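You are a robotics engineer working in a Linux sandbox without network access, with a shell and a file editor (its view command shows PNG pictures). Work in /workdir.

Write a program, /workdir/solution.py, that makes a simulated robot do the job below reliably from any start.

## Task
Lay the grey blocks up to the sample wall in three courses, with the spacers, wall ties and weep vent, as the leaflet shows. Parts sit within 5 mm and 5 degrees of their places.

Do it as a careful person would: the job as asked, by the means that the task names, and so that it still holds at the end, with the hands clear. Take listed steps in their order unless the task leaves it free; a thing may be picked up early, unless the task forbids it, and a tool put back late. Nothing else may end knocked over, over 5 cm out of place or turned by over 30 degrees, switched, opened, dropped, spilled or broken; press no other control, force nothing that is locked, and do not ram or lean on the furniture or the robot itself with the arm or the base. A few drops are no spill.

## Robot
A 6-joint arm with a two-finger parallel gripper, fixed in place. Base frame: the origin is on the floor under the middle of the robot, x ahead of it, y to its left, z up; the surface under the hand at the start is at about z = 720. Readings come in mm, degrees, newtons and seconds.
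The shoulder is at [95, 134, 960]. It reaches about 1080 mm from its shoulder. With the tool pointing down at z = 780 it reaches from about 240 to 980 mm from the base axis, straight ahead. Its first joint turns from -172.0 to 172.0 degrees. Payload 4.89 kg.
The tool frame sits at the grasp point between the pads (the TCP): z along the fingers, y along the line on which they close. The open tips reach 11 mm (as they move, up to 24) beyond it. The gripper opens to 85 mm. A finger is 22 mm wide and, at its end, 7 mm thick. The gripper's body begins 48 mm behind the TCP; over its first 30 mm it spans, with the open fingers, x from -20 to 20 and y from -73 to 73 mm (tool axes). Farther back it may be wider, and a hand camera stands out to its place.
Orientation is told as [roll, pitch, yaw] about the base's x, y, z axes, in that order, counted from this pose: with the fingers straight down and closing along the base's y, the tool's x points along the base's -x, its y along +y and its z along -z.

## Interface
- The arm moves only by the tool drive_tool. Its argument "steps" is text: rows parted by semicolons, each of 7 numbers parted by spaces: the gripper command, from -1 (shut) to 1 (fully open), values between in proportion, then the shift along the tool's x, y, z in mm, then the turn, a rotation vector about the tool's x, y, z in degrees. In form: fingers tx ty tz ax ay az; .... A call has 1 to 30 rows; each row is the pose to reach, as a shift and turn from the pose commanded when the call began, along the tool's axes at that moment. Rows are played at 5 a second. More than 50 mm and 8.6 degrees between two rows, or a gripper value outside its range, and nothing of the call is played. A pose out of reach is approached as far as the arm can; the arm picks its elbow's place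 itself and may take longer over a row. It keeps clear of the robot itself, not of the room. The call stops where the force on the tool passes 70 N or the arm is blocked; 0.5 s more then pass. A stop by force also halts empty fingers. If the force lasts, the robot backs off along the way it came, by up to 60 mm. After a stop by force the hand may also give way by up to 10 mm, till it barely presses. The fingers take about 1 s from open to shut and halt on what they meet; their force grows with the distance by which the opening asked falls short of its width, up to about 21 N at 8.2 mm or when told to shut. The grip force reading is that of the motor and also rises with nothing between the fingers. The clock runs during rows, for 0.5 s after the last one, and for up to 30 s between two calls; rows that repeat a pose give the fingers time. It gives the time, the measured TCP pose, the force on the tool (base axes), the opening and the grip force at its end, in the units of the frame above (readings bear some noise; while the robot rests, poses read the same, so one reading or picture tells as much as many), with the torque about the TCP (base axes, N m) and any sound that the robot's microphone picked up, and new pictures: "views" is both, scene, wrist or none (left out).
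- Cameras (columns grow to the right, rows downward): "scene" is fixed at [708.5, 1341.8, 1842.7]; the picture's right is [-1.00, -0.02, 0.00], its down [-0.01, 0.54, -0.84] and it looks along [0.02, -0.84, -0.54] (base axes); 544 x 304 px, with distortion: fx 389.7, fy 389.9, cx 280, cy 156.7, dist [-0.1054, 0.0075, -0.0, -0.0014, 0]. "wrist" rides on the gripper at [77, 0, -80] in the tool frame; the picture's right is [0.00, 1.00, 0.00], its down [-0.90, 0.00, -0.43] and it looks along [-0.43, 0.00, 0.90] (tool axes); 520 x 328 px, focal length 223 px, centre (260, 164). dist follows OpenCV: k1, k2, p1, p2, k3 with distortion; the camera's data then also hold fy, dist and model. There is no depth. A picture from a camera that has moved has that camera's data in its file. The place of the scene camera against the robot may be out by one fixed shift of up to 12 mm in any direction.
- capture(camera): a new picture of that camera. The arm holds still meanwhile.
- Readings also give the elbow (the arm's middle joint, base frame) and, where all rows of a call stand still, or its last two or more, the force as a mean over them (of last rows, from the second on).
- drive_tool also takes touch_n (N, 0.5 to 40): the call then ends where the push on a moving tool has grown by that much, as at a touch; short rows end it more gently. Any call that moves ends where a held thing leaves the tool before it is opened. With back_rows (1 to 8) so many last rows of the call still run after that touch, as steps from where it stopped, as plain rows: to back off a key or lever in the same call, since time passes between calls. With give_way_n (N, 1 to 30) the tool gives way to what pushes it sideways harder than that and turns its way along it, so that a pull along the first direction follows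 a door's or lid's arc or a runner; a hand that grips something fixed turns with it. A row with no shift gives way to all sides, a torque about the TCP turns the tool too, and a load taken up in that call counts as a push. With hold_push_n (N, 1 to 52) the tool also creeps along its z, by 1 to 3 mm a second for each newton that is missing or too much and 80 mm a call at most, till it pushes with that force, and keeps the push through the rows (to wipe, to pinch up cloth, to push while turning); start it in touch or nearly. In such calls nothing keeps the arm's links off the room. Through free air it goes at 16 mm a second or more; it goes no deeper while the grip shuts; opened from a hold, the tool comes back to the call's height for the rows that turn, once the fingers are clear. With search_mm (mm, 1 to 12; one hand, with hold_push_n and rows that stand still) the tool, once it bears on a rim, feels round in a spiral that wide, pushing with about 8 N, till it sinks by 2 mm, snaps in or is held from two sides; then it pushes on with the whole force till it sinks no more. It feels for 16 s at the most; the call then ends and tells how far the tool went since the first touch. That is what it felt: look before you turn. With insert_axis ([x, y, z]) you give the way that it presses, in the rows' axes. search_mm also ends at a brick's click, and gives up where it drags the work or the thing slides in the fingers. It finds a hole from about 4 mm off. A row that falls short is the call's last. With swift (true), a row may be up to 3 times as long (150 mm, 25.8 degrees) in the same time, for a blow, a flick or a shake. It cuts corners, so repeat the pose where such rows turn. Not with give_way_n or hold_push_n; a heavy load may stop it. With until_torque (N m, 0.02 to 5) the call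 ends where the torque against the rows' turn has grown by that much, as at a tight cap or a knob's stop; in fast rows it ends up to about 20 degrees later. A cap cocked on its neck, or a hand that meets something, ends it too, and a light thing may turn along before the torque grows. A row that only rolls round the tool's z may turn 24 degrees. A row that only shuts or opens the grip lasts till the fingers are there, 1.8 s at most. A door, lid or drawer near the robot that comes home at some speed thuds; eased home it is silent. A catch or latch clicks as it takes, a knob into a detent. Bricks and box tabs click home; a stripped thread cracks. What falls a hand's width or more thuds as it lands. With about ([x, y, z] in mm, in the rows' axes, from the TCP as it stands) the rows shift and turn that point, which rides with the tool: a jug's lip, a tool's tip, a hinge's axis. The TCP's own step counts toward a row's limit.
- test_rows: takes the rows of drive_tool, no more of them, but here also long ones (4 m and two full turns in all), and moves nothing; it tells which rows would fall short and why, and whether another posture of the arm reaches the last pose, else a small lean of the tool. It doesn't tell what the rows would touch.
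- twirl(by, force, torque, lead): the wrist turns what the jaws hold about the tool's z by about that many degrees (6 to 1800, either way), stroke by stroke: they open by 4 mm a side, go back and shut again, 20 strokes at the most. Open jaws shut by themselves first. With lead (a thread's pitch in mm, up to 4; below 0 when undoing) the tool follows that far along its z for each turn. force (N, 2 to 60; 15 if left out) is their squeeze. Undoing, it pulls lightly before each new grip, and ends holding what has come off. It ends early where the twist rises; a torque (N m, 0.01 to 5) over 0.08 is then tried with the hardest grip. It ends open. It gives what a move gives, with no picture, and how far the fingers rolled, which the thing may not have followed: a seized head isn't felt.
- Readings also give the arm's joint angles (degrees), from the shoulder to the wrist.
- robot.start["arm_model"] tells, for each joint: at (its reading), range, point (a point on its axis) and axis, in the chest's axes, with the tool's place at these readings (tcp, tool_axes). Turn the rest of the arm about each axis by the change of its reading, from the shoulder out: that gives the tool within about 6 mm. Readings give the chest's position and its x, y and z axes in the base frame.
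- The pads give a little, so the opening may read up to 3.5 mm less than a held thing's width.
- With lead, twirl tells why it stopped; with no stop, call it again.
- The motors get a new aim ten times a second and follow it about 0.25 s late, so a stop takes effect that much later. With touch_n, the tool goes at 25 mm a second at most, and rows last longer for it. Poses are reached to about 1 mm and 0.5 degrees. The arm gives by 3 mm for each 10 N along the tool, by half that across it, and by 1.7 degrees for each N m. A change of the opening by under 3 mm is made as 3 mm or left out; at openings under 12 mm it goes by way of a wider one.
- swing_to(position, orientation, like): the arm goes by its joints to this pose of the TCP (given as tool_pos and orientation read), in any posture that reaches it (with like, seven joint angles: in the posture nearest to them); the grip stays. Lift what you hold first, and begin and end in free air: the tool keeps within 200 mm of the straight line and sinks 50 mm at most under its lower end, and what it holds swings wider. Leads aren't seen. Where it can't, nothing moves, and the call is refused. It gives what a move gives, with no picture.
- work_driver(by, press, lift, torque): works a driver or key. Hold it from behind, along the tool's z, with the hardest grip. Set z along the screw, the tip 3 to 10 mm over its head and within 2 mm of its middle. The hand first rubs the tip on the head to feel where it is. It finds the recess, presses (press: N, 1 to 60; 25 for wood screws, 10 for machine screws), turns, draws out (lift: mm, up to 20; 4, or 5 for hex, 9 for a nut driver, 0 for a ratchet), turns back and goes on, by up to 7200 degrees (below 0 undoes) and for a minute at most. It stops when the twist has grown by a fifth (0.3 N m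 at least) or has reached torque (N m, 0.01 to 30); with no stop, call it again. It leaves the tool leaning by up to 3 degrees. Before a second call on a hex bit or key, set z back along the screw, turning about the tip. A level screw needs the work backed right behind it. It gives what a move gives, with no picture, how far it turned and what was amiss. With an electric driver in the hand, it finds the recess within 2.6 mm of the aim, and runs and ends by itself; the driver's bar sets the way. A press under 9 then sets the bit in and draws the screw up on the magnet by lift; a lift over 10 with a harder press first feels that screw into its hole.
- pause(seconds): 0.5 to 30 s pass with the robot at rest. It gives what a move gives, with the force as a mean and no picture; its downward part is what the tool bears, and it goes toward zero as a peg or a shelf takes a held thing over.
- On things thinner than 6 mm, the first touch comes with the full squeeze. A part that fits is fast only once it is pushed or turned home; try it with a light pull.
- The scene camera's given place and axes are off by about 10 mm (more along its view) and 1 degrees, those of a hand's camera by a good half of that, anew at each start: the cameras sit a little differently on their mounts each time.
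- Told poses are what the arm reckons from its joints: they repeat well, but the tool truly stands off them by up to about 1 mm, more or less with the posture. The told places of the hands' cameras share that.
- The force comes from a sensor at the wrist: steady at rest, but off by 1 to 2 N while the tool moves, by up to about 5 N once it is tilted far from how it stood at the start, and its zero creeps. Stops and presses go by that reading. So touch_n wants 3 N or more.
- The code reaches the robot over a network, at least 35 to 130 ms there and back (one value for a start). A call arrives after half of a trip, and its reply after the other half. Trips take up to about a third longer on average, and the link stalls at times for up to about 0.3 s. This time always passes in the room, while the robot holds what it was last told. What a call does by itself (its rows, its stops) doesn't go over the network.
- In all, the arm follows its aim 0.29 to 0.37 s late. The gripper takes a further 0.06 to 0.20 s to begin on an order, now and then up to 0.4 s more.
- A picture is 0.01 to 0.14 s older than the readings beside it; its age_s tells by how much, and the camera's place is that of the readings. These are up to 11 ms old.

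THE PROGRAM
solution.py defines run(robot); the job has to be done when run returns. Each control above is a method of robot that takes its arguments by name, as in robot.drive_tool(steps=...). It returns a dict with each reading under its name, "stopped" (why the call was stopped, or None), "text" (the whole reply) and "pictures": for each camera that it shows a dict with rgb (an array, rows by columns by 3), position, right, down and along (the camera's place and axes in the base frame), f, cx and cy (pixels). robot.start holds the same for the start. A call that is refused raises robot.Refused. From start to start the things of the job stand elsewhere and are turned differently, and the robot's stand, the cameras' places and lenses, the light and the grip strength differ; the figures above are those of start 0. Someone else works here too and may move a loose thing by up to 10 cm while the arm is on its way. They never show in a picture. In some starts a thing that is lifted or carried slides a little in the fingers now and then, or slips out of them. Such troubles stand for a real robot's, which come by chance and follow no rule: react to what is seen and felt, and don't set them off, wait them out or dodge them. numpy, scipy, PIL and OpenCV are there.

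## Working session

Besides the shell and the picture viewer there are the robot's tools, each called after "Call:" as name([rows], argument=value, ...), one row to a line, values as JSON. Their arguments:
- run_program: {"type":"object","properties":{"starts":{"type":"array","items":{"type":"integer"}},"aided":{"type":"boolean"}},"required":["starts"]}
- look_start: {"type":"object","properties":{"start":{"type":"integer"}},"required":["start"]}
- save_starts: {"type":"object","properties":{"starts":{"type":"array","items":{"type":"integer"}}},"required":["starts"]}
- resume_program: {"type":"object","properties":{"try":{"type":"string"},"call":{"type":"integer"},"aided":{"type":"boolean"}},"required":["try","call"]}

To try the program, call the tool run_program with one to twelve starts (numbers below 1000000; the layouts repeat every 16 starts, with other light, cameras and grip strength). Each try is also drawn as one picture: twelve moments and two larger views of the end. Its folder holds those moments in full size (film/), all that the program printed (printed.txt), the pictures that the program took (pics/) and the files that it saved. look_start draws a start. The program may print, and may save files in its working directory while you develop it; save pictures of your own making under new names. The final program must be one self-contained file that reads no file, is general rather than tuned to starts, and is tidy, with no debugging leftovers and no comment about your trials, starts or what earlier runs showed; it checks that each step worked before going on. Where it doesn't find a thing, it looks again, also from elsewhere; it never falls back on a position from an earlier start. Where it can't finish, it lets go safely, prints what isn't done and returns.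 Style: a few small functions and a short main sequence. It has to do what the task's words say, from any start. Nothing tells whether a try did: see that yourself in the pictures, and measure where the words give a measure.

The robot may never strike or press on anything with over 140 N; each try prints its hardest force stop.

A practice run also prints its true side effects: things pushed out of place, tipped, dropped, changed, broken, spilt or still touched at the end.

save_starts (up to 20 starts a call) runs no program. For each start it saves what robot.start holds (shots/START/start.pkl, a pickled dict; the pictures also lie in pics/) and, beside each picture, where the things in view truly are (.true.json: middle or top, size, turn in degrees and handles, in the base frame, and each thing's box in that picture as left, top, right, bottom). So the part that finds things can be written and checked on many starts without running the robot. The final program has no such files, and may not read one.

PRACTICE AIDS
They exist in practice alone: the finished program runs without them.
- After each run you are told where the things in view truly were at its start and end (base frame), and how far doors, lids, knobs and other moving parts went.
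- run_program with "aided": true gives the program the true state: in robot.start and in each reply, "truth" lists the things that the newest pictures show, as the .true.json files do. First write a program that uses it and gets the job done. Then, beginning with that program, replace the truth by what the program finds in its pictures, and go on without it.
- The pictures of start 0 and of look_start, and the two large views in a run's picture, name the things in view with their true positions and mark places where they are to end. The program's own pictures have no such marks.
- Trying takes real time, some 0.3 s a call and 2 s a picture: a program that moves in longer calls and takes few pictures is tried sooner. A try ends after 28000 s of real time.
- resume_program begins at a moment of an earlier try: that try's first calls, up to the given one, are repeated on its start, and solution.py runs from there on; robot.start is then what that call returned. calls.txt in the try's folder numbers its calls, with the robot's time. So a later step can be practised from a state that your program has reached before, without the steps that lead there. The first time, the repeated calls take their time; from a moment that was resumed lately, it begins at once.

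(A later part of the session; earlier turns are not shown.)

```bash
cd /workdir && cat src/c_view.py src/d_things.py
```

```text
# ---------------------------------------------------------------- pictures

class View:
    """A picture of the hand's camera; `mount` corrects the camera's told pose."""

    def __init__(self, picture, tool, opening, mount):
        self.shot, self.tool, self.fields = (picture, tool, opening), tool, {}
        self.told = frame(np.c_[picture["right"], picture["down"], picture["along"]], picture["position"])
        self.camera = self.told @ nudge(mount)
        self.eye = self.camera[:3, 3]
        self.focal, self.centre = picture["f"], np.array([picture["cx"], picture["cy"]]) - 0.5
        fingers = np.zeros(picture["rgb"].shape[:2], np.uint8)
        for finger in moved(tool, finger_boxes(opening)):
            cv2.fillConvexPoly(fingers, cv2.convexHull(self.project(corners(finger)).astype(np.int32)), 1)
        self.rgb = picture["rgb"].astype(np.float32)
        self.rgb[fingers > 0] = np.nan

    def project(self, points):
        local = apply(inverse(self.camera), points)
        return local[..., :2] / np.maximum(local[..., 2:], 1) * self.focal + self.centre

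    def colours(self, points):
        return sample(self.rgb, self.project(points))

    def field(self, finder, blur):
        if (finder, blur) not in self.fields:
            self.fields[finder, blur] = smoothed(self.field(finder, 0), blur) if blur else finder(self.rgb)
        return self.fields[finder, blur]

    def rectified(self, grid, blockers):
        """The picture on a grid of points; NaN where they are hidden or seen too flat."""
        coarse = grid[::4, ::4]
        hidden = hidden_by(blockers, coarse.reshape(-1, 3), self.eye).reshape(coarse.shape[:2])
        hidden |= unit(self.eye - coarse)[..., 2] < 0.5
        colours = self.colours(grid)
        colours[cv2.resize(hidden.astype(np.float32), grid.shape[1::-1]) > 0.2] = np.nan
        return colours


def sample(image, pixels):
    """The image's values at an array of (column, row) places; NaN outside."""
    flat = pixels.reshape(-1, 2).astype(np.float32)
    rows = np.resize(flat, (len(flat) // 1024 + 1, 1024, 2))
    values = cv2.remap(image, rows, None, cv2.INTER_LINEAR, borderValue=(np.nan,) * 4)
    return values.reshape(-1, *image.shape[2:])[:len(flat)].reshape(*pixels.shape[:-1], *image.shape[2:])


def smoothed(image, blur):
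    """A blurred image that keeps its NaN to themselves."""
    known = cv2.GaussianBlur(np.isfinite(image).astype(np.float32), (0, 0), blur)
    return cv2.GaussianBlur(np.nan_to_num(image), (0, 0), blur) / np.maximum(known, 1e-3) + 0 * image


def mean_of(values, axis=0, prior=1e-6):
    """The mean of what is not NaN; `prior` counts as that many more zeros."""
    return np.nansum(values, axis) / (np.isfinite(values).sum(axis) + prior)


def peaks(score, size, least):
    """Indices of the local maxima, best first."""
    found = np.argwhere((score == maximum_filter(score, size)) & (score > least))
    return sorted(map(tuple, found), key=lambda index: -score[index])


def slopes(image):
    """How steep an image is, and which way, as unit vectors with twice the angle."""
    dx, dy = cv2.Sobel(image, -1, 1, 0) / 8, cv2.Sobel(image, -1, 0, 1) / 8
    size = np.sqrt((dx * dx + dy * dy).sum(2)) + 1e-3
    return size, np.dstack([(dx * dx - dy * dy).sum(2), 2 * (dx * dy).sum(2)]) / size[..., None] ** 2


def edge_field(rgb):
    """Edges as such vectors; a clear edge has length 1 in any light."""
    size, way = slopes(smoothed(rgb, 0.7))
    return way * (size / (cv2.dilate(np.nan_to_num(size), np.ones((5, 5))) + 1 + 0.015 * rgb.mean(2)))[..., None]


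def crest_field(rgb):
    """Sharp edges alone, without the soft shading that is seen from near by."""
    size, way = slopes(smoothed(16 * np.sqrt(rgb + 10), 0.6))
    crest = np.maximum(size - smoothed(size, 1.5), 0)
    return way * (crest / (crest + 0.5 + 0.1 * size))[..., None]


def redness(rgb):
    return np.clip((np.log((rgb[..., 0] + 10) / (rgb[..., 1] + 10)) - 0.4) / 0.3, 0, 1)


def red_field(rgb):
    """The outlines of red things alone."""
    return crest_field(np.dstack([20 * redness(smoothed(rgb, 0.5))] * 2))


@lru_cache
def wire_field(width=0.8):
    """A finder of lines of that width that are brighter and bluer than both their sides."""
    def finder(rgb):
        shine = smoothed(np.log(rgb[..., 2] + 15), width)
        dx, dy, dxx, dyy, dxy = (cv2.Sobel(shine, -1, a, b) / 4 * (width / 0.8) ** (a + b)
                                 for a, b in ((1, 0), (0, 1), (2, 0), (0, 2), (1, 1)))
        field = np.dstack([dyy - dxx, -2 * dxy])
        size = np.linalg.norm(field, axis=2) + 1e-6
        ridge = np.maximum(np.minimum(size, -dxx - dyy) - 0.5 * np.hypot(dx, dy), 0)
        return field * (ridge / (ridge + 0.04) / size)[..., None]
    return finder


def doubled(tangents):
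    """What the edge field shows where an edge runs along these tangents."""
    x, y = tangents[..., 0], tangents[..., 1]
    return np.stack([y * y - x * x, -2 * x * y], -1)


def level_grid(T, x, y, z, step):
    """A grid of points on a level plane of the frame T."""
    xs, ys = np.meshgrid(np.arange(x[0], x[1], step), np.arange(y[0], y[1], step))
    return apply(T, np.stack([xs, ys, np.full(xs.shape, z)], -1))


# ---------------------------------------------------------------- finding shapes by their edges
# An edge sample is a row of: point, tangent, the normals of the two faces that meet there, and how far
# the edge is seen beside the point (the two sides of a wire).

def segment(a, b, face_a=UP, face_b=UP, spacing=6.0, beside=0.0):
    a, b = np.array(a, float), np.array(b, float)
    count = max(1, round(np.linalg.norm(b - a) / spacing))
    points = a + np.outer((np.arange(count) + 0.5) / count, b - a)
    return np.hstack([points, np.tile(np.r_[unit(b - a), face_a, face_b, beside], (count, 1))])


def wire(a, b, sides=(0.0,), spacing=6.0):
    return np.vstack([segment(a, b, 0 * UP, 0 * UP, spacing, beside) for beside in sides])


def ring(middle, radius, count=24, face=UP, outer=False):
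    out, face = circle(count), np.tile(face, (count, 1))
    return np.c_[middle + radius * out, np.cross(UP, out), face, out if outer else face, np.zeros(count)]


def rectangle(x, y, z, spacing=6.0):
    points = [(x[0], y[0], z), (x[1], y[0], z), (x[1], y[1], z), (x[0], y[1], z)]
    return np.vstack([segment(a, b, spacing=spacing) for a, b in zip(points, points[1:] + points[:1])])


def outline(one_box, spacing=6.0):
    """All twelve edges of a box."""
    middle, half = one_box
    return np.vstack([segment(*apply(middle, half * (i * b + j * c + [-a, a])), middle[:3, :3] @ b * i,
                              middle[:3, :3] @ c * j, spacing)
                      for a, b, c in (np.roll(np.eye(3), k, 0) for k in range(3)) for i in (-1, 1) for j in (-1, 1)])


def visible(view, edges, T, blockers):
    """The edge samples that face the camera and have nothing before them."""
    points = apply(T, edges[:, :3])
    to_eye = unit(view.eye - points) @ T[:3, :3]
    facing = np.maximum((to_eye * edges[:, 6:9]).sum(1), (to_eye * edges[:, 9:12]).sum(1)) > 0.1
    facing |= ~edges[:, 6:9].any(1)
    facing &= abs((to_eye * edges[:, 3:6]).sum(1)) < 0.95
    return edges[facing & ~hidden_by(blockers, points, view.eye)]


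def evidence(view, edges, poses, finder=edge_field, blur=0):
    """How well the picture shows each edge sample (columns) at each of the poses (rows); NaN if unseen."""
    local = (inverse(view.camera) @ poses).astype(np.float32)
    edges, rotations = edges.astype(np.float32), local[:, :3, :3].transpose(0, 2, 1)
    points, tangents = edges[:, :3] @ rotations + local[:, None, :3, 3], edges[:, 3:6] @ rotations
    depth = np.maximum(points[..., 2:], 1)
    rays = points[..., :2] / depth
    along = unit(tangents[..., :2] - rays * tangents[..., 2:])
    rays += along[..., ::-1] * np.float32([1, -1]) * edges[:, 12:] / depth
    return (sample(view.field(finder, blur), rays * view.focal + view.centre) * doubled(along)).sum(-1)


def quality(views, edges, T, blockers=(), finder=edge_field):
    """How clearly the edges are there, from 0 to about 0.8."""
    values = [evidence(view, visible(view, edges, T, blockers), T[None], finder)[0] for view in views]
    return mean_of(np.concatenate(values), prior=0.05 * len(edges))


def climb(seen, T, spread, pivot, blurs, reach=1.0, caution=0.0):
    """(score, pose) that fits best near T. `seen` lists (view, edges, finder), `spread` is the doubt in the six
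    freedoms of the pivot, `reach` how many spreads wide the search starts and `caution` the price of straying."""
    def poses(steps):
        return T @ pivot @ nudges(steps * spread) @ inverse(pivot)

    def shown(steps, blur):
        return np.hstack([evidence(view, edges, poses(steps), finder, blur) for view, edges, finder in seen])

    def score(steps, blur):
        return np.nan_to_num(shown(steps, blur), nan=0.1).sum(1) / count - caution * (steps ** 2).sum(1)
    random, freedoms = np.random.default_rng(0), np.count_nonzero(spread)
    mean, scatter = np.zeros((1, 6)), reach * np.diag(np.sign(spread))
    count = np.isfinite(shown(mean, 0)).sum() + 5
    for blur in np.repeat(blurs, 2 + freedoms // 2):
        steps = mean + random.standard_normal((30 * freedoms, 6)) @ scatter
        best = steps[np.argsort(-score(steps, blur))[:5 * freedoms]]
        scatter = np.linalg.qr(np.vstack([(best - mean) * np.sqrt(0.9 / len(best)), 0.3 * scatter]), "r")
        mean = best.mean(0, keepdims=True)
    return score(mean, 0)[0], poses(mean)[0]


def refine(views, edges, T, spread, blockers=(), pivot=np.eye(4), blurs=(3, 1.5, 0), finder=edge_field):
    return climb([(view, visible(view, edges, T, blockers), finder) for view in views], T, spread, pivot, blurs)[1]


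def correlate(field, edges, step, yaws):
    """For each place of a level edge field: how well a flat outline fits there, and at which heading."""
    field = np.nan_to_num(field) @ np.complex64([1, -1j])
    reach = int(np.linalg.norm(edges[:, :2], axis=1).max() / step) + 2
    scores = []
    for yaw in yaws:
        kernel, T = np.zeros((2 * reach + 1,) * 2, np.complex64), turn(z=yaw)
        columns, rows = np.rint(reach - apply(T, edges[:, :3])[:, :2] / step).astype(int).T
        np.add.at(kernel, (rows, columns), doubled(apply(T, edges[:, 3:6])) @ [1, 1j] / len(edges))
        scores.append(fftconvolve(field, kernel, "same").real)
    return np.max(scores, 0), np.array(yaws)[np.argmax(scores, 0)]


def spot(views, edges, area, yaws, count, blockers=(), step=2.5, finder=edge_field):
    """Likely poses, in an area (frame, x range, y range), of a thing with this flat outline on its top."""
    T, x, y = area
    grid = level_grid(T, x, y, np.median(edges[:, 2]), step)
    field = mean_of([finder(view.rectified(grid, blockers)) for view in views], prior=0.3)
    score, yaw = correlate(smoothed(field.astype(np.float32), 1), edges, step, yaws)
    return [T @ shift(x[0] + step * column, y[0] + step * row) @ turn(z=yaw[row, column])
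            for row, column in peaks(score, 15, 0.05)[:count]]


# ---------------------------------------------------------------- the things of the job

Grip = namedtuple("Grip", "pose width cost")


class Kind:
    """A sort of part. `turns` leave it the same, `entry` is how deep it goes into its place, `play` how far it may
    be off there, `drop` how far it may be let sink, `touch` the push that shows it is down, and `rests` how it may be
    set on the bench, best first. `sliding` and `slipping` are the doubts in its pose on the bench and in the tool's
    frame, and `plain` is the least quality of a true fit from near by."""

    def __init__(self, name, boxes, edges, grips, turns, entry, play=2.0, drop=0, touch=4, rests=(np.eye(4),),
                 sliding=(3, 3, 0, 0, 0, 2), slipping=(3, 0.4, 3, 0.4, 4, 0.4), plain=0.3):
        self.name, self.boxes, self.edges, self.turns = name, boxes, edges, turns
        self.grips = sorted(grips, key=lambda one: one.cost)
        self.entry, self.play, self.drop, self.touch, self.rests = entry, play, drop, touch, rests
        self.sliding, self.slipping, self.plain = sliding, slipping, plain
        self.points = np.vstack([np.vstack([corners(one), outline(one, 25)[:, :3]]) for one in boxes])
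        self.middle = shift(*self.points.mean(0))


class Part:
    def __init__(self, kind, pose):
        self.kind, self.pose = kind, pose

    @property
    def boxes(self):
        return moved(self.pose, self.kind.boxes)

    @property
    def points(self):
        return apply(self.pose, self.kind.points)


def grip(anchor, width, depth, pitch=0, cost=0.0):
    """The fingers close along the anchor's y, with their tips that far beyond it."""
    return Grip(anchor @ turn(y=pitch) @ frame(DOWNWARD, 0) @ shift(z=depth - tip_reach(width)),
                width, cost + abs(pitch) / 5)


def about_z(step):
    return [turn(z=yaw) for yaw in range(0, 360, step)]


def block_kind(name, holes):
    x, y, chamfer = (np.ptp(holes) + PITCH - JOINT) / 2, BLOCK_WIDTH / 2, BLOCK_HEIGHT - 0.9
    edges = [rectangle((-x, x), (-y, y), chamfer)] + [ring((hole, 0, chamfer), HOLE_RADIUS) for hole in holes]
    grips = [grip(shift(z=42) @ half, BLOCK_WIDTH, 20, pitch) for half in about_z(180) for pitch in range(-40, 41, 10)]
    return Kind(name, [box((-x, x), (-y, y), (0, BLOCK_HEIGHT))], np.vstack(edges), grips, about_z(180), STUD,
                touch=4 + 0.1 * x)


def spacer_kind():
    top = 2 * STUD + JOINT
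    edges = [ring((0, 0, STUD), FLANGE, 36, -UP, True), ring((0, 0, top - STUD), FLANGE, 36, UP, True),
             ring((0, 0, 0), STUD_TIP, 16, -UP), ring((0, 0, top), STUD_TIP, 16),
             ring((0, 0, STUD), STUD_FOOT, 16, -UP), ring((0, 0, top - STUD), STUD_FOOT, 16)]
    boxes = [box((-23, 23), (-12, 12), (STUD, top - STUD), turn(z=yaw)) for yaw in (0, 60, 120)]
    grips = [grip(shift(z=top / 2) @ yaw, 2 * FLANGE, 7 - abs(pitch) / 15, pitch)
             for yaw in about_z(20) for pitch in (0, -22, 22, -44, 44)]
    return Kind("spacer", boxes + [box((-11, 11), (-11, 11), (0, top))], np.vstack(edges), grips, about_z(45), STUD, drop=8,
                sliding=(3, 3, 0, 0, 0, 0), slipping=(3, 0.4, 3, 1, 4, 0), plain=0.2)


TIE_MIDDLE = shift(-TIE_LENGTH / 2)


def tie_wires():
    """The tie lies along x, with its knees at the origin and its hooks down."""
    x, y, z = -TIE_LENGTH, TIE_HALF_WIDTH, -TIE_HOOK
    bends = [(0, y, z), (0, y, 0), (x, y, 0), (x, -y, 0), (0, -y, 0), (0, -y, z)]
    return list(zip(bends, bends[1:]))


def tie_kind():
    boxes = [box(*zip(np.minimum(a, b) - WIRE, np.maximum(a, b) + WIRE)) for a, b in tie_wires()]
    edges = np.vstack([wire(a, b, (-WIRE, WIRE), 4) for a, b in tie_wires()])
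    backs = {44: 0, 52: 1, 36: 1, 26: 3, 12: 6, 66: 6, 80: 6, 92: 6}
    grips = [grip(shift(-back) @ turn(x=roll) @ turn(z=yaw), 2 * (TIE_HALF_WIDTH + WIRE), depth, pitch,
                  cost + (11 - depth) / 2 + yaw / 60 + abs(roll) / 3)
             for back, cost in backs.items() for yaw in (0, 180) for pitch in range(-45, 46, 15)
             for depth, roll in ((11, 0), (7, 0), (11, -15), (11, 15))]
    pinches = [(shift(-back, side * TIE_HALF_WIDTH) @ turn(x=roll), 15 + backs[back])
               for back in (44, 80, 12) for side in (-1, 1) for roll in range(0, 360, 15)]
    pinches += [(shift(0, side * TIE_HALF_WIDTH, 10 - TIE_HOOK) @ turn(y=90) @ turn(x=roll), 18)
                for side in (-1, 1) for roll in range(0, 360, 45)]
    grips += [grip(anchor @ half, 2 * WIRE, 7, pitch, cost)
              for anchor, cost in pinches for half in about_z(180) for pitch in (0, -22, 22, -45, 45, -68, 68)]
    rests = [turn(y=-15.5) @ turn(x=roll) for roll in (0, 25, -25)] + [turn(x=90), turn(x=-90)]
    return Kind("tie", boxes, edges, grips, about_z(360), TIE_HOOK + WIRE, drop=7, rests=rests,
                slipping=(3, 0.4, 3, 2, 4, 0.4), plain=0.27)


def vent_kind():
    """The vent stands along x, its grille towards -x."""
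    x, y, z = VENT_SIZE
    body = box((-x / 2, x / 2), (-y / 2, y / 2), (0, z))
    grips = [grip(shift(z=z) @ half, y, depth, cost=12 - depth) for half in about_z(180) for depth in (12, 3.5)]
    return Kind("vent", [body], outline(body, 3), grips, about_z(360), BLOCK_HEIGHT, play=0.9, drop=10, rests=(),
                slipping=(1.5, 0.4, 0.7, 0.4, 0.5, 0.4))


BLOCKS = FULL, HALF = block_kind("block", (-PITCH / 2, PITCH / 2)), block_kind("half block", (0,))
SPACER, TIE, VENT = spacer_kind(), tie_kind(), vent_kind()


def leaflet_steps():
    """The parts and their places in the wall's frame, in the leaflet's order."""
    def blocks(course, *places):
        return [(kind, shift(x, 0, PLATE + course * COURSE)) for kind, x in places]

    def spacers(course):
        return [(SPACER, shift(x, 0, PLATE + course * COURSE + BLOCK_HEIGHT - STUD)) for x in PEGS]

    def ties(brackets):
        return [(TIE, shift(*hole + WIRE * UP) @ turn(z=90)) for hole in brackets]
    apart = 1.0  # the play on the pegs is used to widen the joint that takes the vent
    return (blocks(0, (FULL, -PITCH - apart), (FULL, PITCH + apart))
            + [(VENT, shift(0, 6, PLATE) @ turn(z=90))] + spacers(0) + ties(BRACKETS[:2])
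            + blocks(1, (FULL, 0), (HALF, PEGS[0]), (HALF, PEGS[3])) + spacers(1) + ties(BRACKETS[2:])
            + blocks(2, (FULL, -PITCH), (FULL, PITCH)))


STEPS = leaflet_steps()
BENCH = (-553, 553), (-225, 422)
TALL_BOXES = [box((-198.5, 198.5), (113, 138), (0, 147)), box((-198.5, 198.5), (138, 230), (0, 142)),  # sample wall
              box((-240, 240), (254, 425), (0, 102)), box((-256, 256), (236, 460), (102, 125)),  # leaflet's stand
              box((-228, 228), (0, 120), (0, 300), shift(0, 236, 125) @ turn(x=-24))]  # leaflet
ROOM_BOXES = (TALL_BOXES + [box(*BENCH, (-40, 0)), box((-212, 212), (-36, 232), (0, PLATE)),
                            box((645, 1200), (-195, 500), (-700, 1200)), box((570, 700), (174, 500), (-20, 1200))]
              + [box((x - 11, x + 11), (-11, 11), (0, PLATE + STUD)) for x in PEGS]
              + [box((x - 26, x + 26), (86, 113), (z - 4, z)) for x, _, z in BRACKETS])
WALL_TOP = np.vstack([ring(hole, BRICK_HOLE_RADIUS) for hole in BRICK_HOLES]
                     + [rectangle((-198.5, 198.5), (113, 138), 147, 12)])
WALL_EDGES = np.vstack([WALL_TOP] + [ring((x, 0, PLATE + STUD), STUD_TIP, 16) for x in PEGS]
                       + [ring(hole + (x, 0, 0), 4.5, 8) for hole in BRACKETS for x in (-TIE_HALF_WIDTH, TIE_HALF_WIDTH)])
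RAILS = [((-100, 100), (39.5, 63.5)), ((-100, 100), (-60.5, -44))]
RACK_BOXES = ([box(x, y, (0, 32.5)) for x, y in RAILS]
              + [box((-154, 100), (-65, 68), (0, 4)), box((-145, -122), (-28, 28), (0, 16))])
RACK_EDGES = np.vstack([rectangle(x, y, 32.5) for x, y in RAILS]
                       + [ring((x + side, 51.4, 32.5), 4.5, 8) for x in (-69.8, 0, 69.8) for side in (-16, 16)])
VENT_IN_RACK = shift(-133.6, 1, 4.5) @ turn(z=90)
```

```bash
cd /workdir && cat src/e_find.py src/f_site.py
```

```text
# ---------------------------------------------------------------- finding the things in pictures

LEVEL, ASKEW = (3, 3, 0, 0, 0, 3), (2, 2, 3, 4, 3, 2)
CLEAR, LIKELY, SURE_TIE = 0.5, 0.35, 0.42


def best_fits(views, edges, guesses, spread, blockers=()):
    """(quality, pose) for each guess, best first."""
    poses = [refine(views, edges, T, spread, blockers) for T in guesses]
    return sorted(((quality(views, edges, T, blockers), T) for T in poses), key=lambda fit: -fit[0])


def overlaps(part, others, depth=5.0):
    core = np.array([middle[:3, 3] for middle, _ in part.boxes])
    return any(distance_to(other.boxes, np.vstack([part.points, core])).min() < -depth for other in others)


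def spot_wall(view):
    """(quality, rough pose) of the sample wall in one picture."""
    area = shift(*view.eye[:2], BENCH_Z), (-700, 700), (-700, 700)
    guesses = spot([view], WALL_TOP, area, range(0, 360, 3), 6, step=4)
    return max(best_fits([view], WALL_TOP, guesses, (5, 5, 8, 0, 0, 2)), key=lambda fit: fit[0], default=(0, None))


def find_blocks(views, area, blockers, known):
    found = []
    for kind in BLOCKS:
        guesses = spot(views, kind.edges, area, range(0, 180, 4), 12, blockers)
        for grade, T in best_fits(views, kind.edges, guesses, LEVEL, blockers):
            if grade > CLEAR and not overlaps(Part(kind, T), known + found):
                found.append(Part(kind, T))
    return found


def find_spacers(views, area, blockers, known, floor=0.0):
    """Upright ones, and those that lie on the rim of their flange."""
    middle, found = shift(z=STUD + JOINT / 2), []
    grid = level_grid(*area, floor + 20, 4)
    red = smoothed(mean_of([redness(view.rectified(grid, blockers)) for view in views], prior=0.3), 2.5)
    for index in peaks(red, 9, 0.45):
        place = shift(*grid[index] - 20 * UP)
        fits = best_fits(views, SPACER.edges, [place], (3, 3, 0, 0, 0, 0), blockers)
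        if fits[0][0] < CLEAR - 0.1:
            lying = [place @ yaw @ shift(z=height) @ turn(y=lean) @ inverse(middle)
                     for lean, height in ((44, 20.5), (90, FLANGE)) for yaw in about_z(45)]
            fits += best_fits(views, SPACER.edges, [place] + lying, (3, 3, 3, 10, 10, 0), blockers)
        grade, T = max(fits, key=lambda fit: fit[0])
        if grade > LIKELY - 0.1 and not overlaps(Part(SPACER, T), known + found):
            found.append(Part(SPACER, T))
    return found


TIE_LEG = wire((-TIE_LENGTH / 2, 0, 0), (TIE_LENGTH / 2, 0, 0))
TIE_LINES = np.vstack([wire(a, b, spacing=spacing) for (a, b), spacing in zip(tie_wires(), (8, 5, 2, 5, 8))])


def tie_grade(views, T, blockers):
    return (quality(views, TIE_LINES, T, blockers, wire_field()) + quality(views, TIE.edges, T, blockers)) / 2


def tie_on_leg(views, leg, blockers, floor):
    """(quality, pose) of the tie that has one of its legs there, with its loop towards the leg's -x."""
    poses = np.array([leg @ turn(x=roll) @ shift(TIE_LENGTH / 2 + along, side * TIE_HALF_WIDTH)
                      for along in (-12, -6, 0, 6, 12) for roll in range(0, 360, 10) for side in (-1, 1)])
    score = mean_of(np.hstack([evidence(view, TIE_LINES, poses, wire_field(), 1.5) for view in views]), 1)
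    lowest = (poses[:, 2, :3] @ TIE_LINES[:, :3].T + poses[:, 2, 3:]).min(1)
    score += 0.01 * poses[:, 2, 2] - 0.003 * np.maximum(floor - lowest, 0)
    T = refine(views, TIE_LINES, poses[score.argmax()], (4, 2, 3, 6, 3, 2), blockers, TIE_MIDDLE, (1.5, 0), wire_field())
    return tie_grade(views, T, blockers), T


def is_apart(points, parts):
    return all(distance_to(part.boxes, points).mean() > 10 for part in parts)


def find_ties(views, area, blockers, known, wanted):
    """(quality, tie) for all that may be ties, best first; the search ends once the wanted number are sure."""
    floor, over_bench, fits = area[0][2, 3], [box(*BENCH, (-12, 300), area[0])], []
    legs = [T @ shift(z=z) for z in (3, 13, 24, 35)
            for T in spot(views, TIE_LEG + z * np.eye(13)[2], area, range(0, 180, 5), 20, blockers, finder=wire_field())]
    for leg in sorted(legs, key=lambda T: -quality(views, TIE_LEG, T, blockers, wire_field()))[:40]:
        sure = [tie for grade, tie in fits if grade > SURE_TIE]
        if len(sure) >= wanted or not is_apart(apply(leg, TIE_LEG[:, :3]), known + sure):
            continue
        leg = refine(views, TIE_LEG, leg, (8, 3, 8, 0, 10, 3), blockers, blurs=(1.5, 0), finder=wire_field())
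        grade, T = max((tie_on_leg(views, leg @ half, blockers, floor) for half in about_z(180)), key=lambda fit: fit[0])
        tie = Part(TIE, T)
        DEBUG.append((round(grade, 2), T))  #dev
        if grade > SURE_TIE - 0.14 and tie.points[:, 2].min() > floor - 12 and is_apart(tie.points, known + sure) \
                and distance_to(over_bench, tie.points).mean() < 0:
            fits.append((grade, tie))
    return sorted(fits, key=lambda fit: -fit[0])


def find_rack(views, area, blockers):
    return best_fits(views, RACK_EDGES, spot(views, RACK_EDGES, area, range(0, 360, 4), 3, blockers), LEVEL, blockers)[0][1]


def find_vent(views, area, blockers, rack):
    grade, T = best_fits(views, VENT.edges, [rack @ VENT_IN_RACK], (2, 2, 2, 0, 0, 2), blockers)[0]
    return [Part(VENT, T)] if grade > LIKELY else []


def cues(part, view):
    """The outlines by which a part is measured from near by, each with its finder."""
    found = [(part.kind.edges, crest_field)]
    if part.kind is SPACER:
        found.append((SPACER.edges, red_field))
    if part.kind is TIE:
        pixels = WIRE * view.focal / np.linalg.norm(view.eye - part.points.mean(0))
        found.append((np.vstack([TIE_LINES] * 2), wire_field(round(np.clip(pixels / 2, 0.8, 3), 1))))
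    return found


def fit_part(views, part, spread, blockers, pivot):
    """(quality, pose) of a part; it is taken to be where it is thought to be unless elsewhere fits clearly better."""
    seen = [(view, visible(view, edges, part.pose, blockers), finder) for view in views for edges, finder in cues(part, view)]
    searches = ((1, 0), 0.25), ((3, 1.5, 0, 0), 1), ((6, 3, 1.5, 0, 0), 2)
    _, T = max((climb(seen, part.pose, spread, pivot, *search, 0.004) for search in searches), key=lambda fit: fit[0])
    return mean_of(np.hstack([evidence(view, edges, T[None], finder)[0] for view, edges, finder in seen]), prior=5), T


WALL_MIDDLE = shift(0, 120, 100)


def sighting(view, wall):
    """(quality, points of the sample wall, their pixels) in one picture."""
    T = refine([view], WALL_EDGES, wall, (8, 8, 8, 0, 0, 1), moved(wall, TALL_BOXES), WALL_MIDDLE, (6, 3, 1.5))
    T = refine([view], WALL_EDGES, T, (1.5, 1.5, 2, 0.5, 0.5, 0.5), moved(T, TALL_BOXES), WALL_MIDDLE, (1.5, 0, 0))
    edges = visible(view, WALL_EDGES, T, moved(T, TALL_BOXES))
    points = edges[evidence(view, edges, T[None])[0] > 0.4, :3]
    return quality([view], WALL_EDGES, T, moved(T, TALL_BOXES)), points, view.project(apply(T, points))


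def calibrate(views, wall):
    """The wall's pose and the correction of the camera's mount, from views of the wall from several sides."""
    def placed(x):
        return wall @ shift(*x[6:9]) @ turn(z=x[9])

    def misfit(x):
        errors = [view.project(apply(view.camera @ inverse(view.told @ nudge(x[:6])) @ placed(x), points)) - pixels
                  for view, _, points, pixels in seen]
        return np.r_[np.vstack(errors).ravel(), x[:3] / 10, x[3:6]]
    x = np.zeros(10)
    for _ in range(2):
        seen = [(view, *sighting(view, placed(x))) for view in (View(*old.shot, x[:6]) for old in views)]
        seen = [entry for entry in seen if entry[1] > 0.4]
        if len(seen) < 4:
            raise Trouble("the sample wall is not seen clearly")
        x = least_squares(misfit, x, loss="soft_l1", f_scale=0.4).x
    return placed(x), x[:6]
DEBUG=[]  #dev


# ---------------------------------------------------------------- moving about and looking

# A viewpoint is a target in the wall's frame and the bearing, lean and distance from which it is seen.
WALL_VIEWS = [((0, 110, 100), 90, 10, 330), ((-40, 100, 100), 20, 25, 260), ((0, 60, 100), -40, 0, 240),
              ((0, 90, 100), 90, 40, 300), ((0, 100, 100), 90, 5, 220), ((40, 100, 100), 160, 25, 260),
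              ((0, 40, 100), 230, 0, 240)]
BENCH_VIEWS = [((-350, -80, 0), 180, 15, 400), ((-380, 150, 0), 170, 28, 430), ((-370, 230, 0), 110, 30, 430),
               ((-380, 60, 0), 100, 25, 420), ((-80, -70, 0), 90, 10, 400), ((150, -70, 0), 90, 10, 400),
               ((400, 80, 0), 100, 25, 380), ((380, 280, 0), 90, 20, 380), ((400, 170, 0), 0, 22, 380),
               ((380, -60, 0), 20, 20, 380)]
LOOKOUT = 550, -150, 1230
LOOKING_DOWN = frame([[0, 1, 0], [1, 0, 0], [0, 0, -1]], 0)
HEADROOM = box(*BENCH, (0, BLOCK_HEIGHT))


class Site:
    """The robot and what it knows of the bench. The pose of `held` is in the tool's frame, `source` is where it lay,
    `tried` lists the tool's poses of all grips so far, and `spared` boxes near which nothing may be left."""

    def __init__(self, robot):
        self.robot, self.arm, self.mount = robot, Arm(robot), np.zeros(6)
        self.camera = inverse(self.arm.tool) @ self.view(robot.start).told
        self.wall, self.rack, self.loose, self.laid, self.held, self.surveyed = None, [], [], [], None, False
        self.source, self.tried, self.spared = None, [], []

    def view(self, reply):
        return View(reply["pictures"]["wrist"], self.arm.tool, self.arm.opening, self.mount)

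    def snap(self):
        return self.view(self.robot.capture(camera="wrist"))

    def wanted(self, kind):
        """How many parts of a kind are still to be laid."""
        return sum(other is kind for other, _ in STEPS[len(self.laid):])

    def missing(self, kind):
        return self.wanted(kind) > sum(part.kind is kind for part in self.loose)

    def obstacles(self, but=None):
        parts = [part for part in self.loose + self.laid if part is not but]
        return moved(self.wall, ROOM_BOXES) + self.rack + boxes_of(parts)

    def blockers(self):
        """What is big enough to hide a part."""
        blocks = [part for part in self.loose + self.laid if part.kind in BLOCKS]
        return moved(self.wall, TALL_BOXES) + self.rack + boxes_of(blocks)

    def airspace(self):
        """The obstacles, and the layer over the bench in which anything may lie."""
        return self.obstacles() + moved(self.wall, [HEADROOM])

    def go(self, *stops, **options):
        """Drives straight from stop to stop; it is trouble if anything ends the move."""
        legs = zip((self.arm.tool, *stops), stops)
        stopped = self.arm.play([T for a, b in legs for T in self.arm.path(a, b)], **options)
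        if stopped:
            raise Trouble(stopped)


def boxes_of(parts):
    return [one for part in parts for one in part.boxes]


def waypoints(site, T):
    """Poses above T and drawn back from it, towards the robot or the front of the bench."""
    inwards, front = unit((site.arm.shoulder - T[:3, 3]) * [1, 1, 0]), -site.wall[:3, 1]
    rises = {max(0, site.wall[2, 3] + height - T[2, 3]) for height in (0, 160, 230, 300)}
    backs = 0 * front, 60 * inwards, 200 * inwards, 100 * front, 300 * front, 100 * (front - site.wall[:3, 0])
    return [shift(*back + rise * UP) @ T for rise in rises for back in backs]


def travel(site, goal):
    """Goes through free air by the shortest way that leaves room, over anything that may lie on the bench."""
    arm, start, obstacles = site.arm, site.arm.tool, site.airspace()

    def room(T):
        return arm.clearance(T, round(arm.asked), obstacles, site.held.points if site.held else NO_LOAD)

    def risk(a, b):
        total = 0
        for T in arm.path(a, b, step=15, angle=5):
            if (free := room(T)) < least:
                return np.inf
            total += max(0, 20 - free) ** 2 / 4
        return total
    least = min(room(start), room(goal), 4) - 3
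    stops = [start, goal] + [T for end in (start, goal) for T in waypoints(site, end) if room(T) > 4]
    queue, reached = [(0, 0, True, (0,))], set()
    while queue and queue[0][0] < np.inf:
        _, cost, checked, way = heapq.heappop(queue)
        here = stops[way[-1]]
        if way[-1] in reached:
            continue
        if not checked:
            cost += risk(stops[way[-2]], here)
            heapq.heappush(queue, (cost + gap(here, goal)[0], cost, True, way))
        elif here is goal:
            return site.go(*[stops[index] for index in way[1:]])
        else:
            reached.add(way[-1])
            for index, T in enumerate(stops):
                more = cost + 40 + gap(here, T)[0]
                heapq.heappush(queue, (more + gap(T, goal)[0], more, False, way + (index,)))
    raise Trouble("there is no clear way for the arm")


def look(site, viewpoints, points=NO_LOAD):
    """Pictures from as near to the viewpoints as there is room for, and from where the points are least hidden."""
    views, obstacles, blockers = [], site.airspace(), site.blockers()
    for target, bearing, lean, distance in viewpoints:
        choices = []
        for more, steeper in itertools.product(range(-60, 61, 15), range(-20, 31, 10)):
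            camera = (site.wall @ shift(*target) @ turn(z=bearing + more) @ turn(y=-lean - steeper) @ LOOKING_DOWN
                      @ shift(z=-distance))
            if site.arm.clearance(T := camera @ inverse(site.camera), FULL_OPEN, obstacles) > 15:
                hidden = mean_of(hidden_by(blockers, points, camera[:3, 3]))
                choices.append((abs(more) / 15 + abs(steeper) / 10 + 15 * hidden, T))
        if choices:
            travel(site, min(choices, key=lambda choice: choice[0])[1])
            views.append(site.snap())
    return views


def look_at(site, part):
    target = apply(inverse(site.wall), part.points.mean(0))
    return look(site, [(target, bearing, 25, 210) for bearing in (10, 90, 170)], part.points)


def find_wall(site):
    """Finds the sample wall from high up, then measures it and the camera's mount from near by."""
    for swing in (0, -45, 45, -90, 90):
        site.go(shift(*LOOKOUT) @ turn(z=swing) @ turn(y=-12) @ frame(DOWNWARD, 0))
        grade, site.wall = spot_wall(site.snap())
        if grade < CLEAR:
            continue
        grade, site.wall = spot_wall(*look(site, [((0, 60, 100), 90, 15, 420)]))
        if grade > CLEAR:
            site.wall, site.mount = calibrate(look(site, WALL_VIEWS), site.wall)
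            return
    raise Trouble("the sample wall is not to be seen")


def tie_near(site, guess):
    """The tie at a doubtful place, as a list of one or none, from a closer look."""
    x, y, _ = apply(inverse(site.wall), guess.points.mean(0))
    views, area = look_at(site, guess), (site.wall, (x - 110, x + 110), (y - 110, y + 110))
    for _, tie in find_ties(views, area, site.blockers(), site.laid + site.loose, 1)[:1] if views else ():
        grade, tie.pose = fit_part(views, tie, ASKEW, site.blockers(), TIE.middle)
        LOG(site, "tie near", tie, views, tie.pose, grade)  #dev
        if grade > SURE_TIE:
            return [tie]
    return []


def survey(site, swing=0):
    """Finds the rack and all loose parts anew; `swing` turns the bearings for another look."""
    site.arm.asked = FULL_OPEN
    views = look(site, [(target, bearing + swing, *rest) for target, bearing, *rest in BENCH_VIEWS])
    area, site.loose, site.rack = (site.wall, (-590, 590), (-260, 440)), [], []
    rack = find_rack(views, area, site.blockers())
    site.loose += find_blocks(views, area, site.blockers(), site.laid)
    site.loose += find_spacers(views, area, site.blockers(), site.laid + site.loose)
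    site.rack = moved(rack, RACK_BOXES)
    site.loose += find_vent(views, area, site.blockers(), rack) if site.wanted(VENT) else []
    for grade, tie in find_ties(views, area, site.blockers(), site.laid + site.loose, site.wanted(TIE))[:5]:
        if site.missing(TIE) and is_apart(tie.points, site.loose):
            site.loose += [tie] if grade > SURE_TIE else tie_near(site, tie)
    site.surveyed = True
    LOG(site, "survey", views=views)  #dev
```

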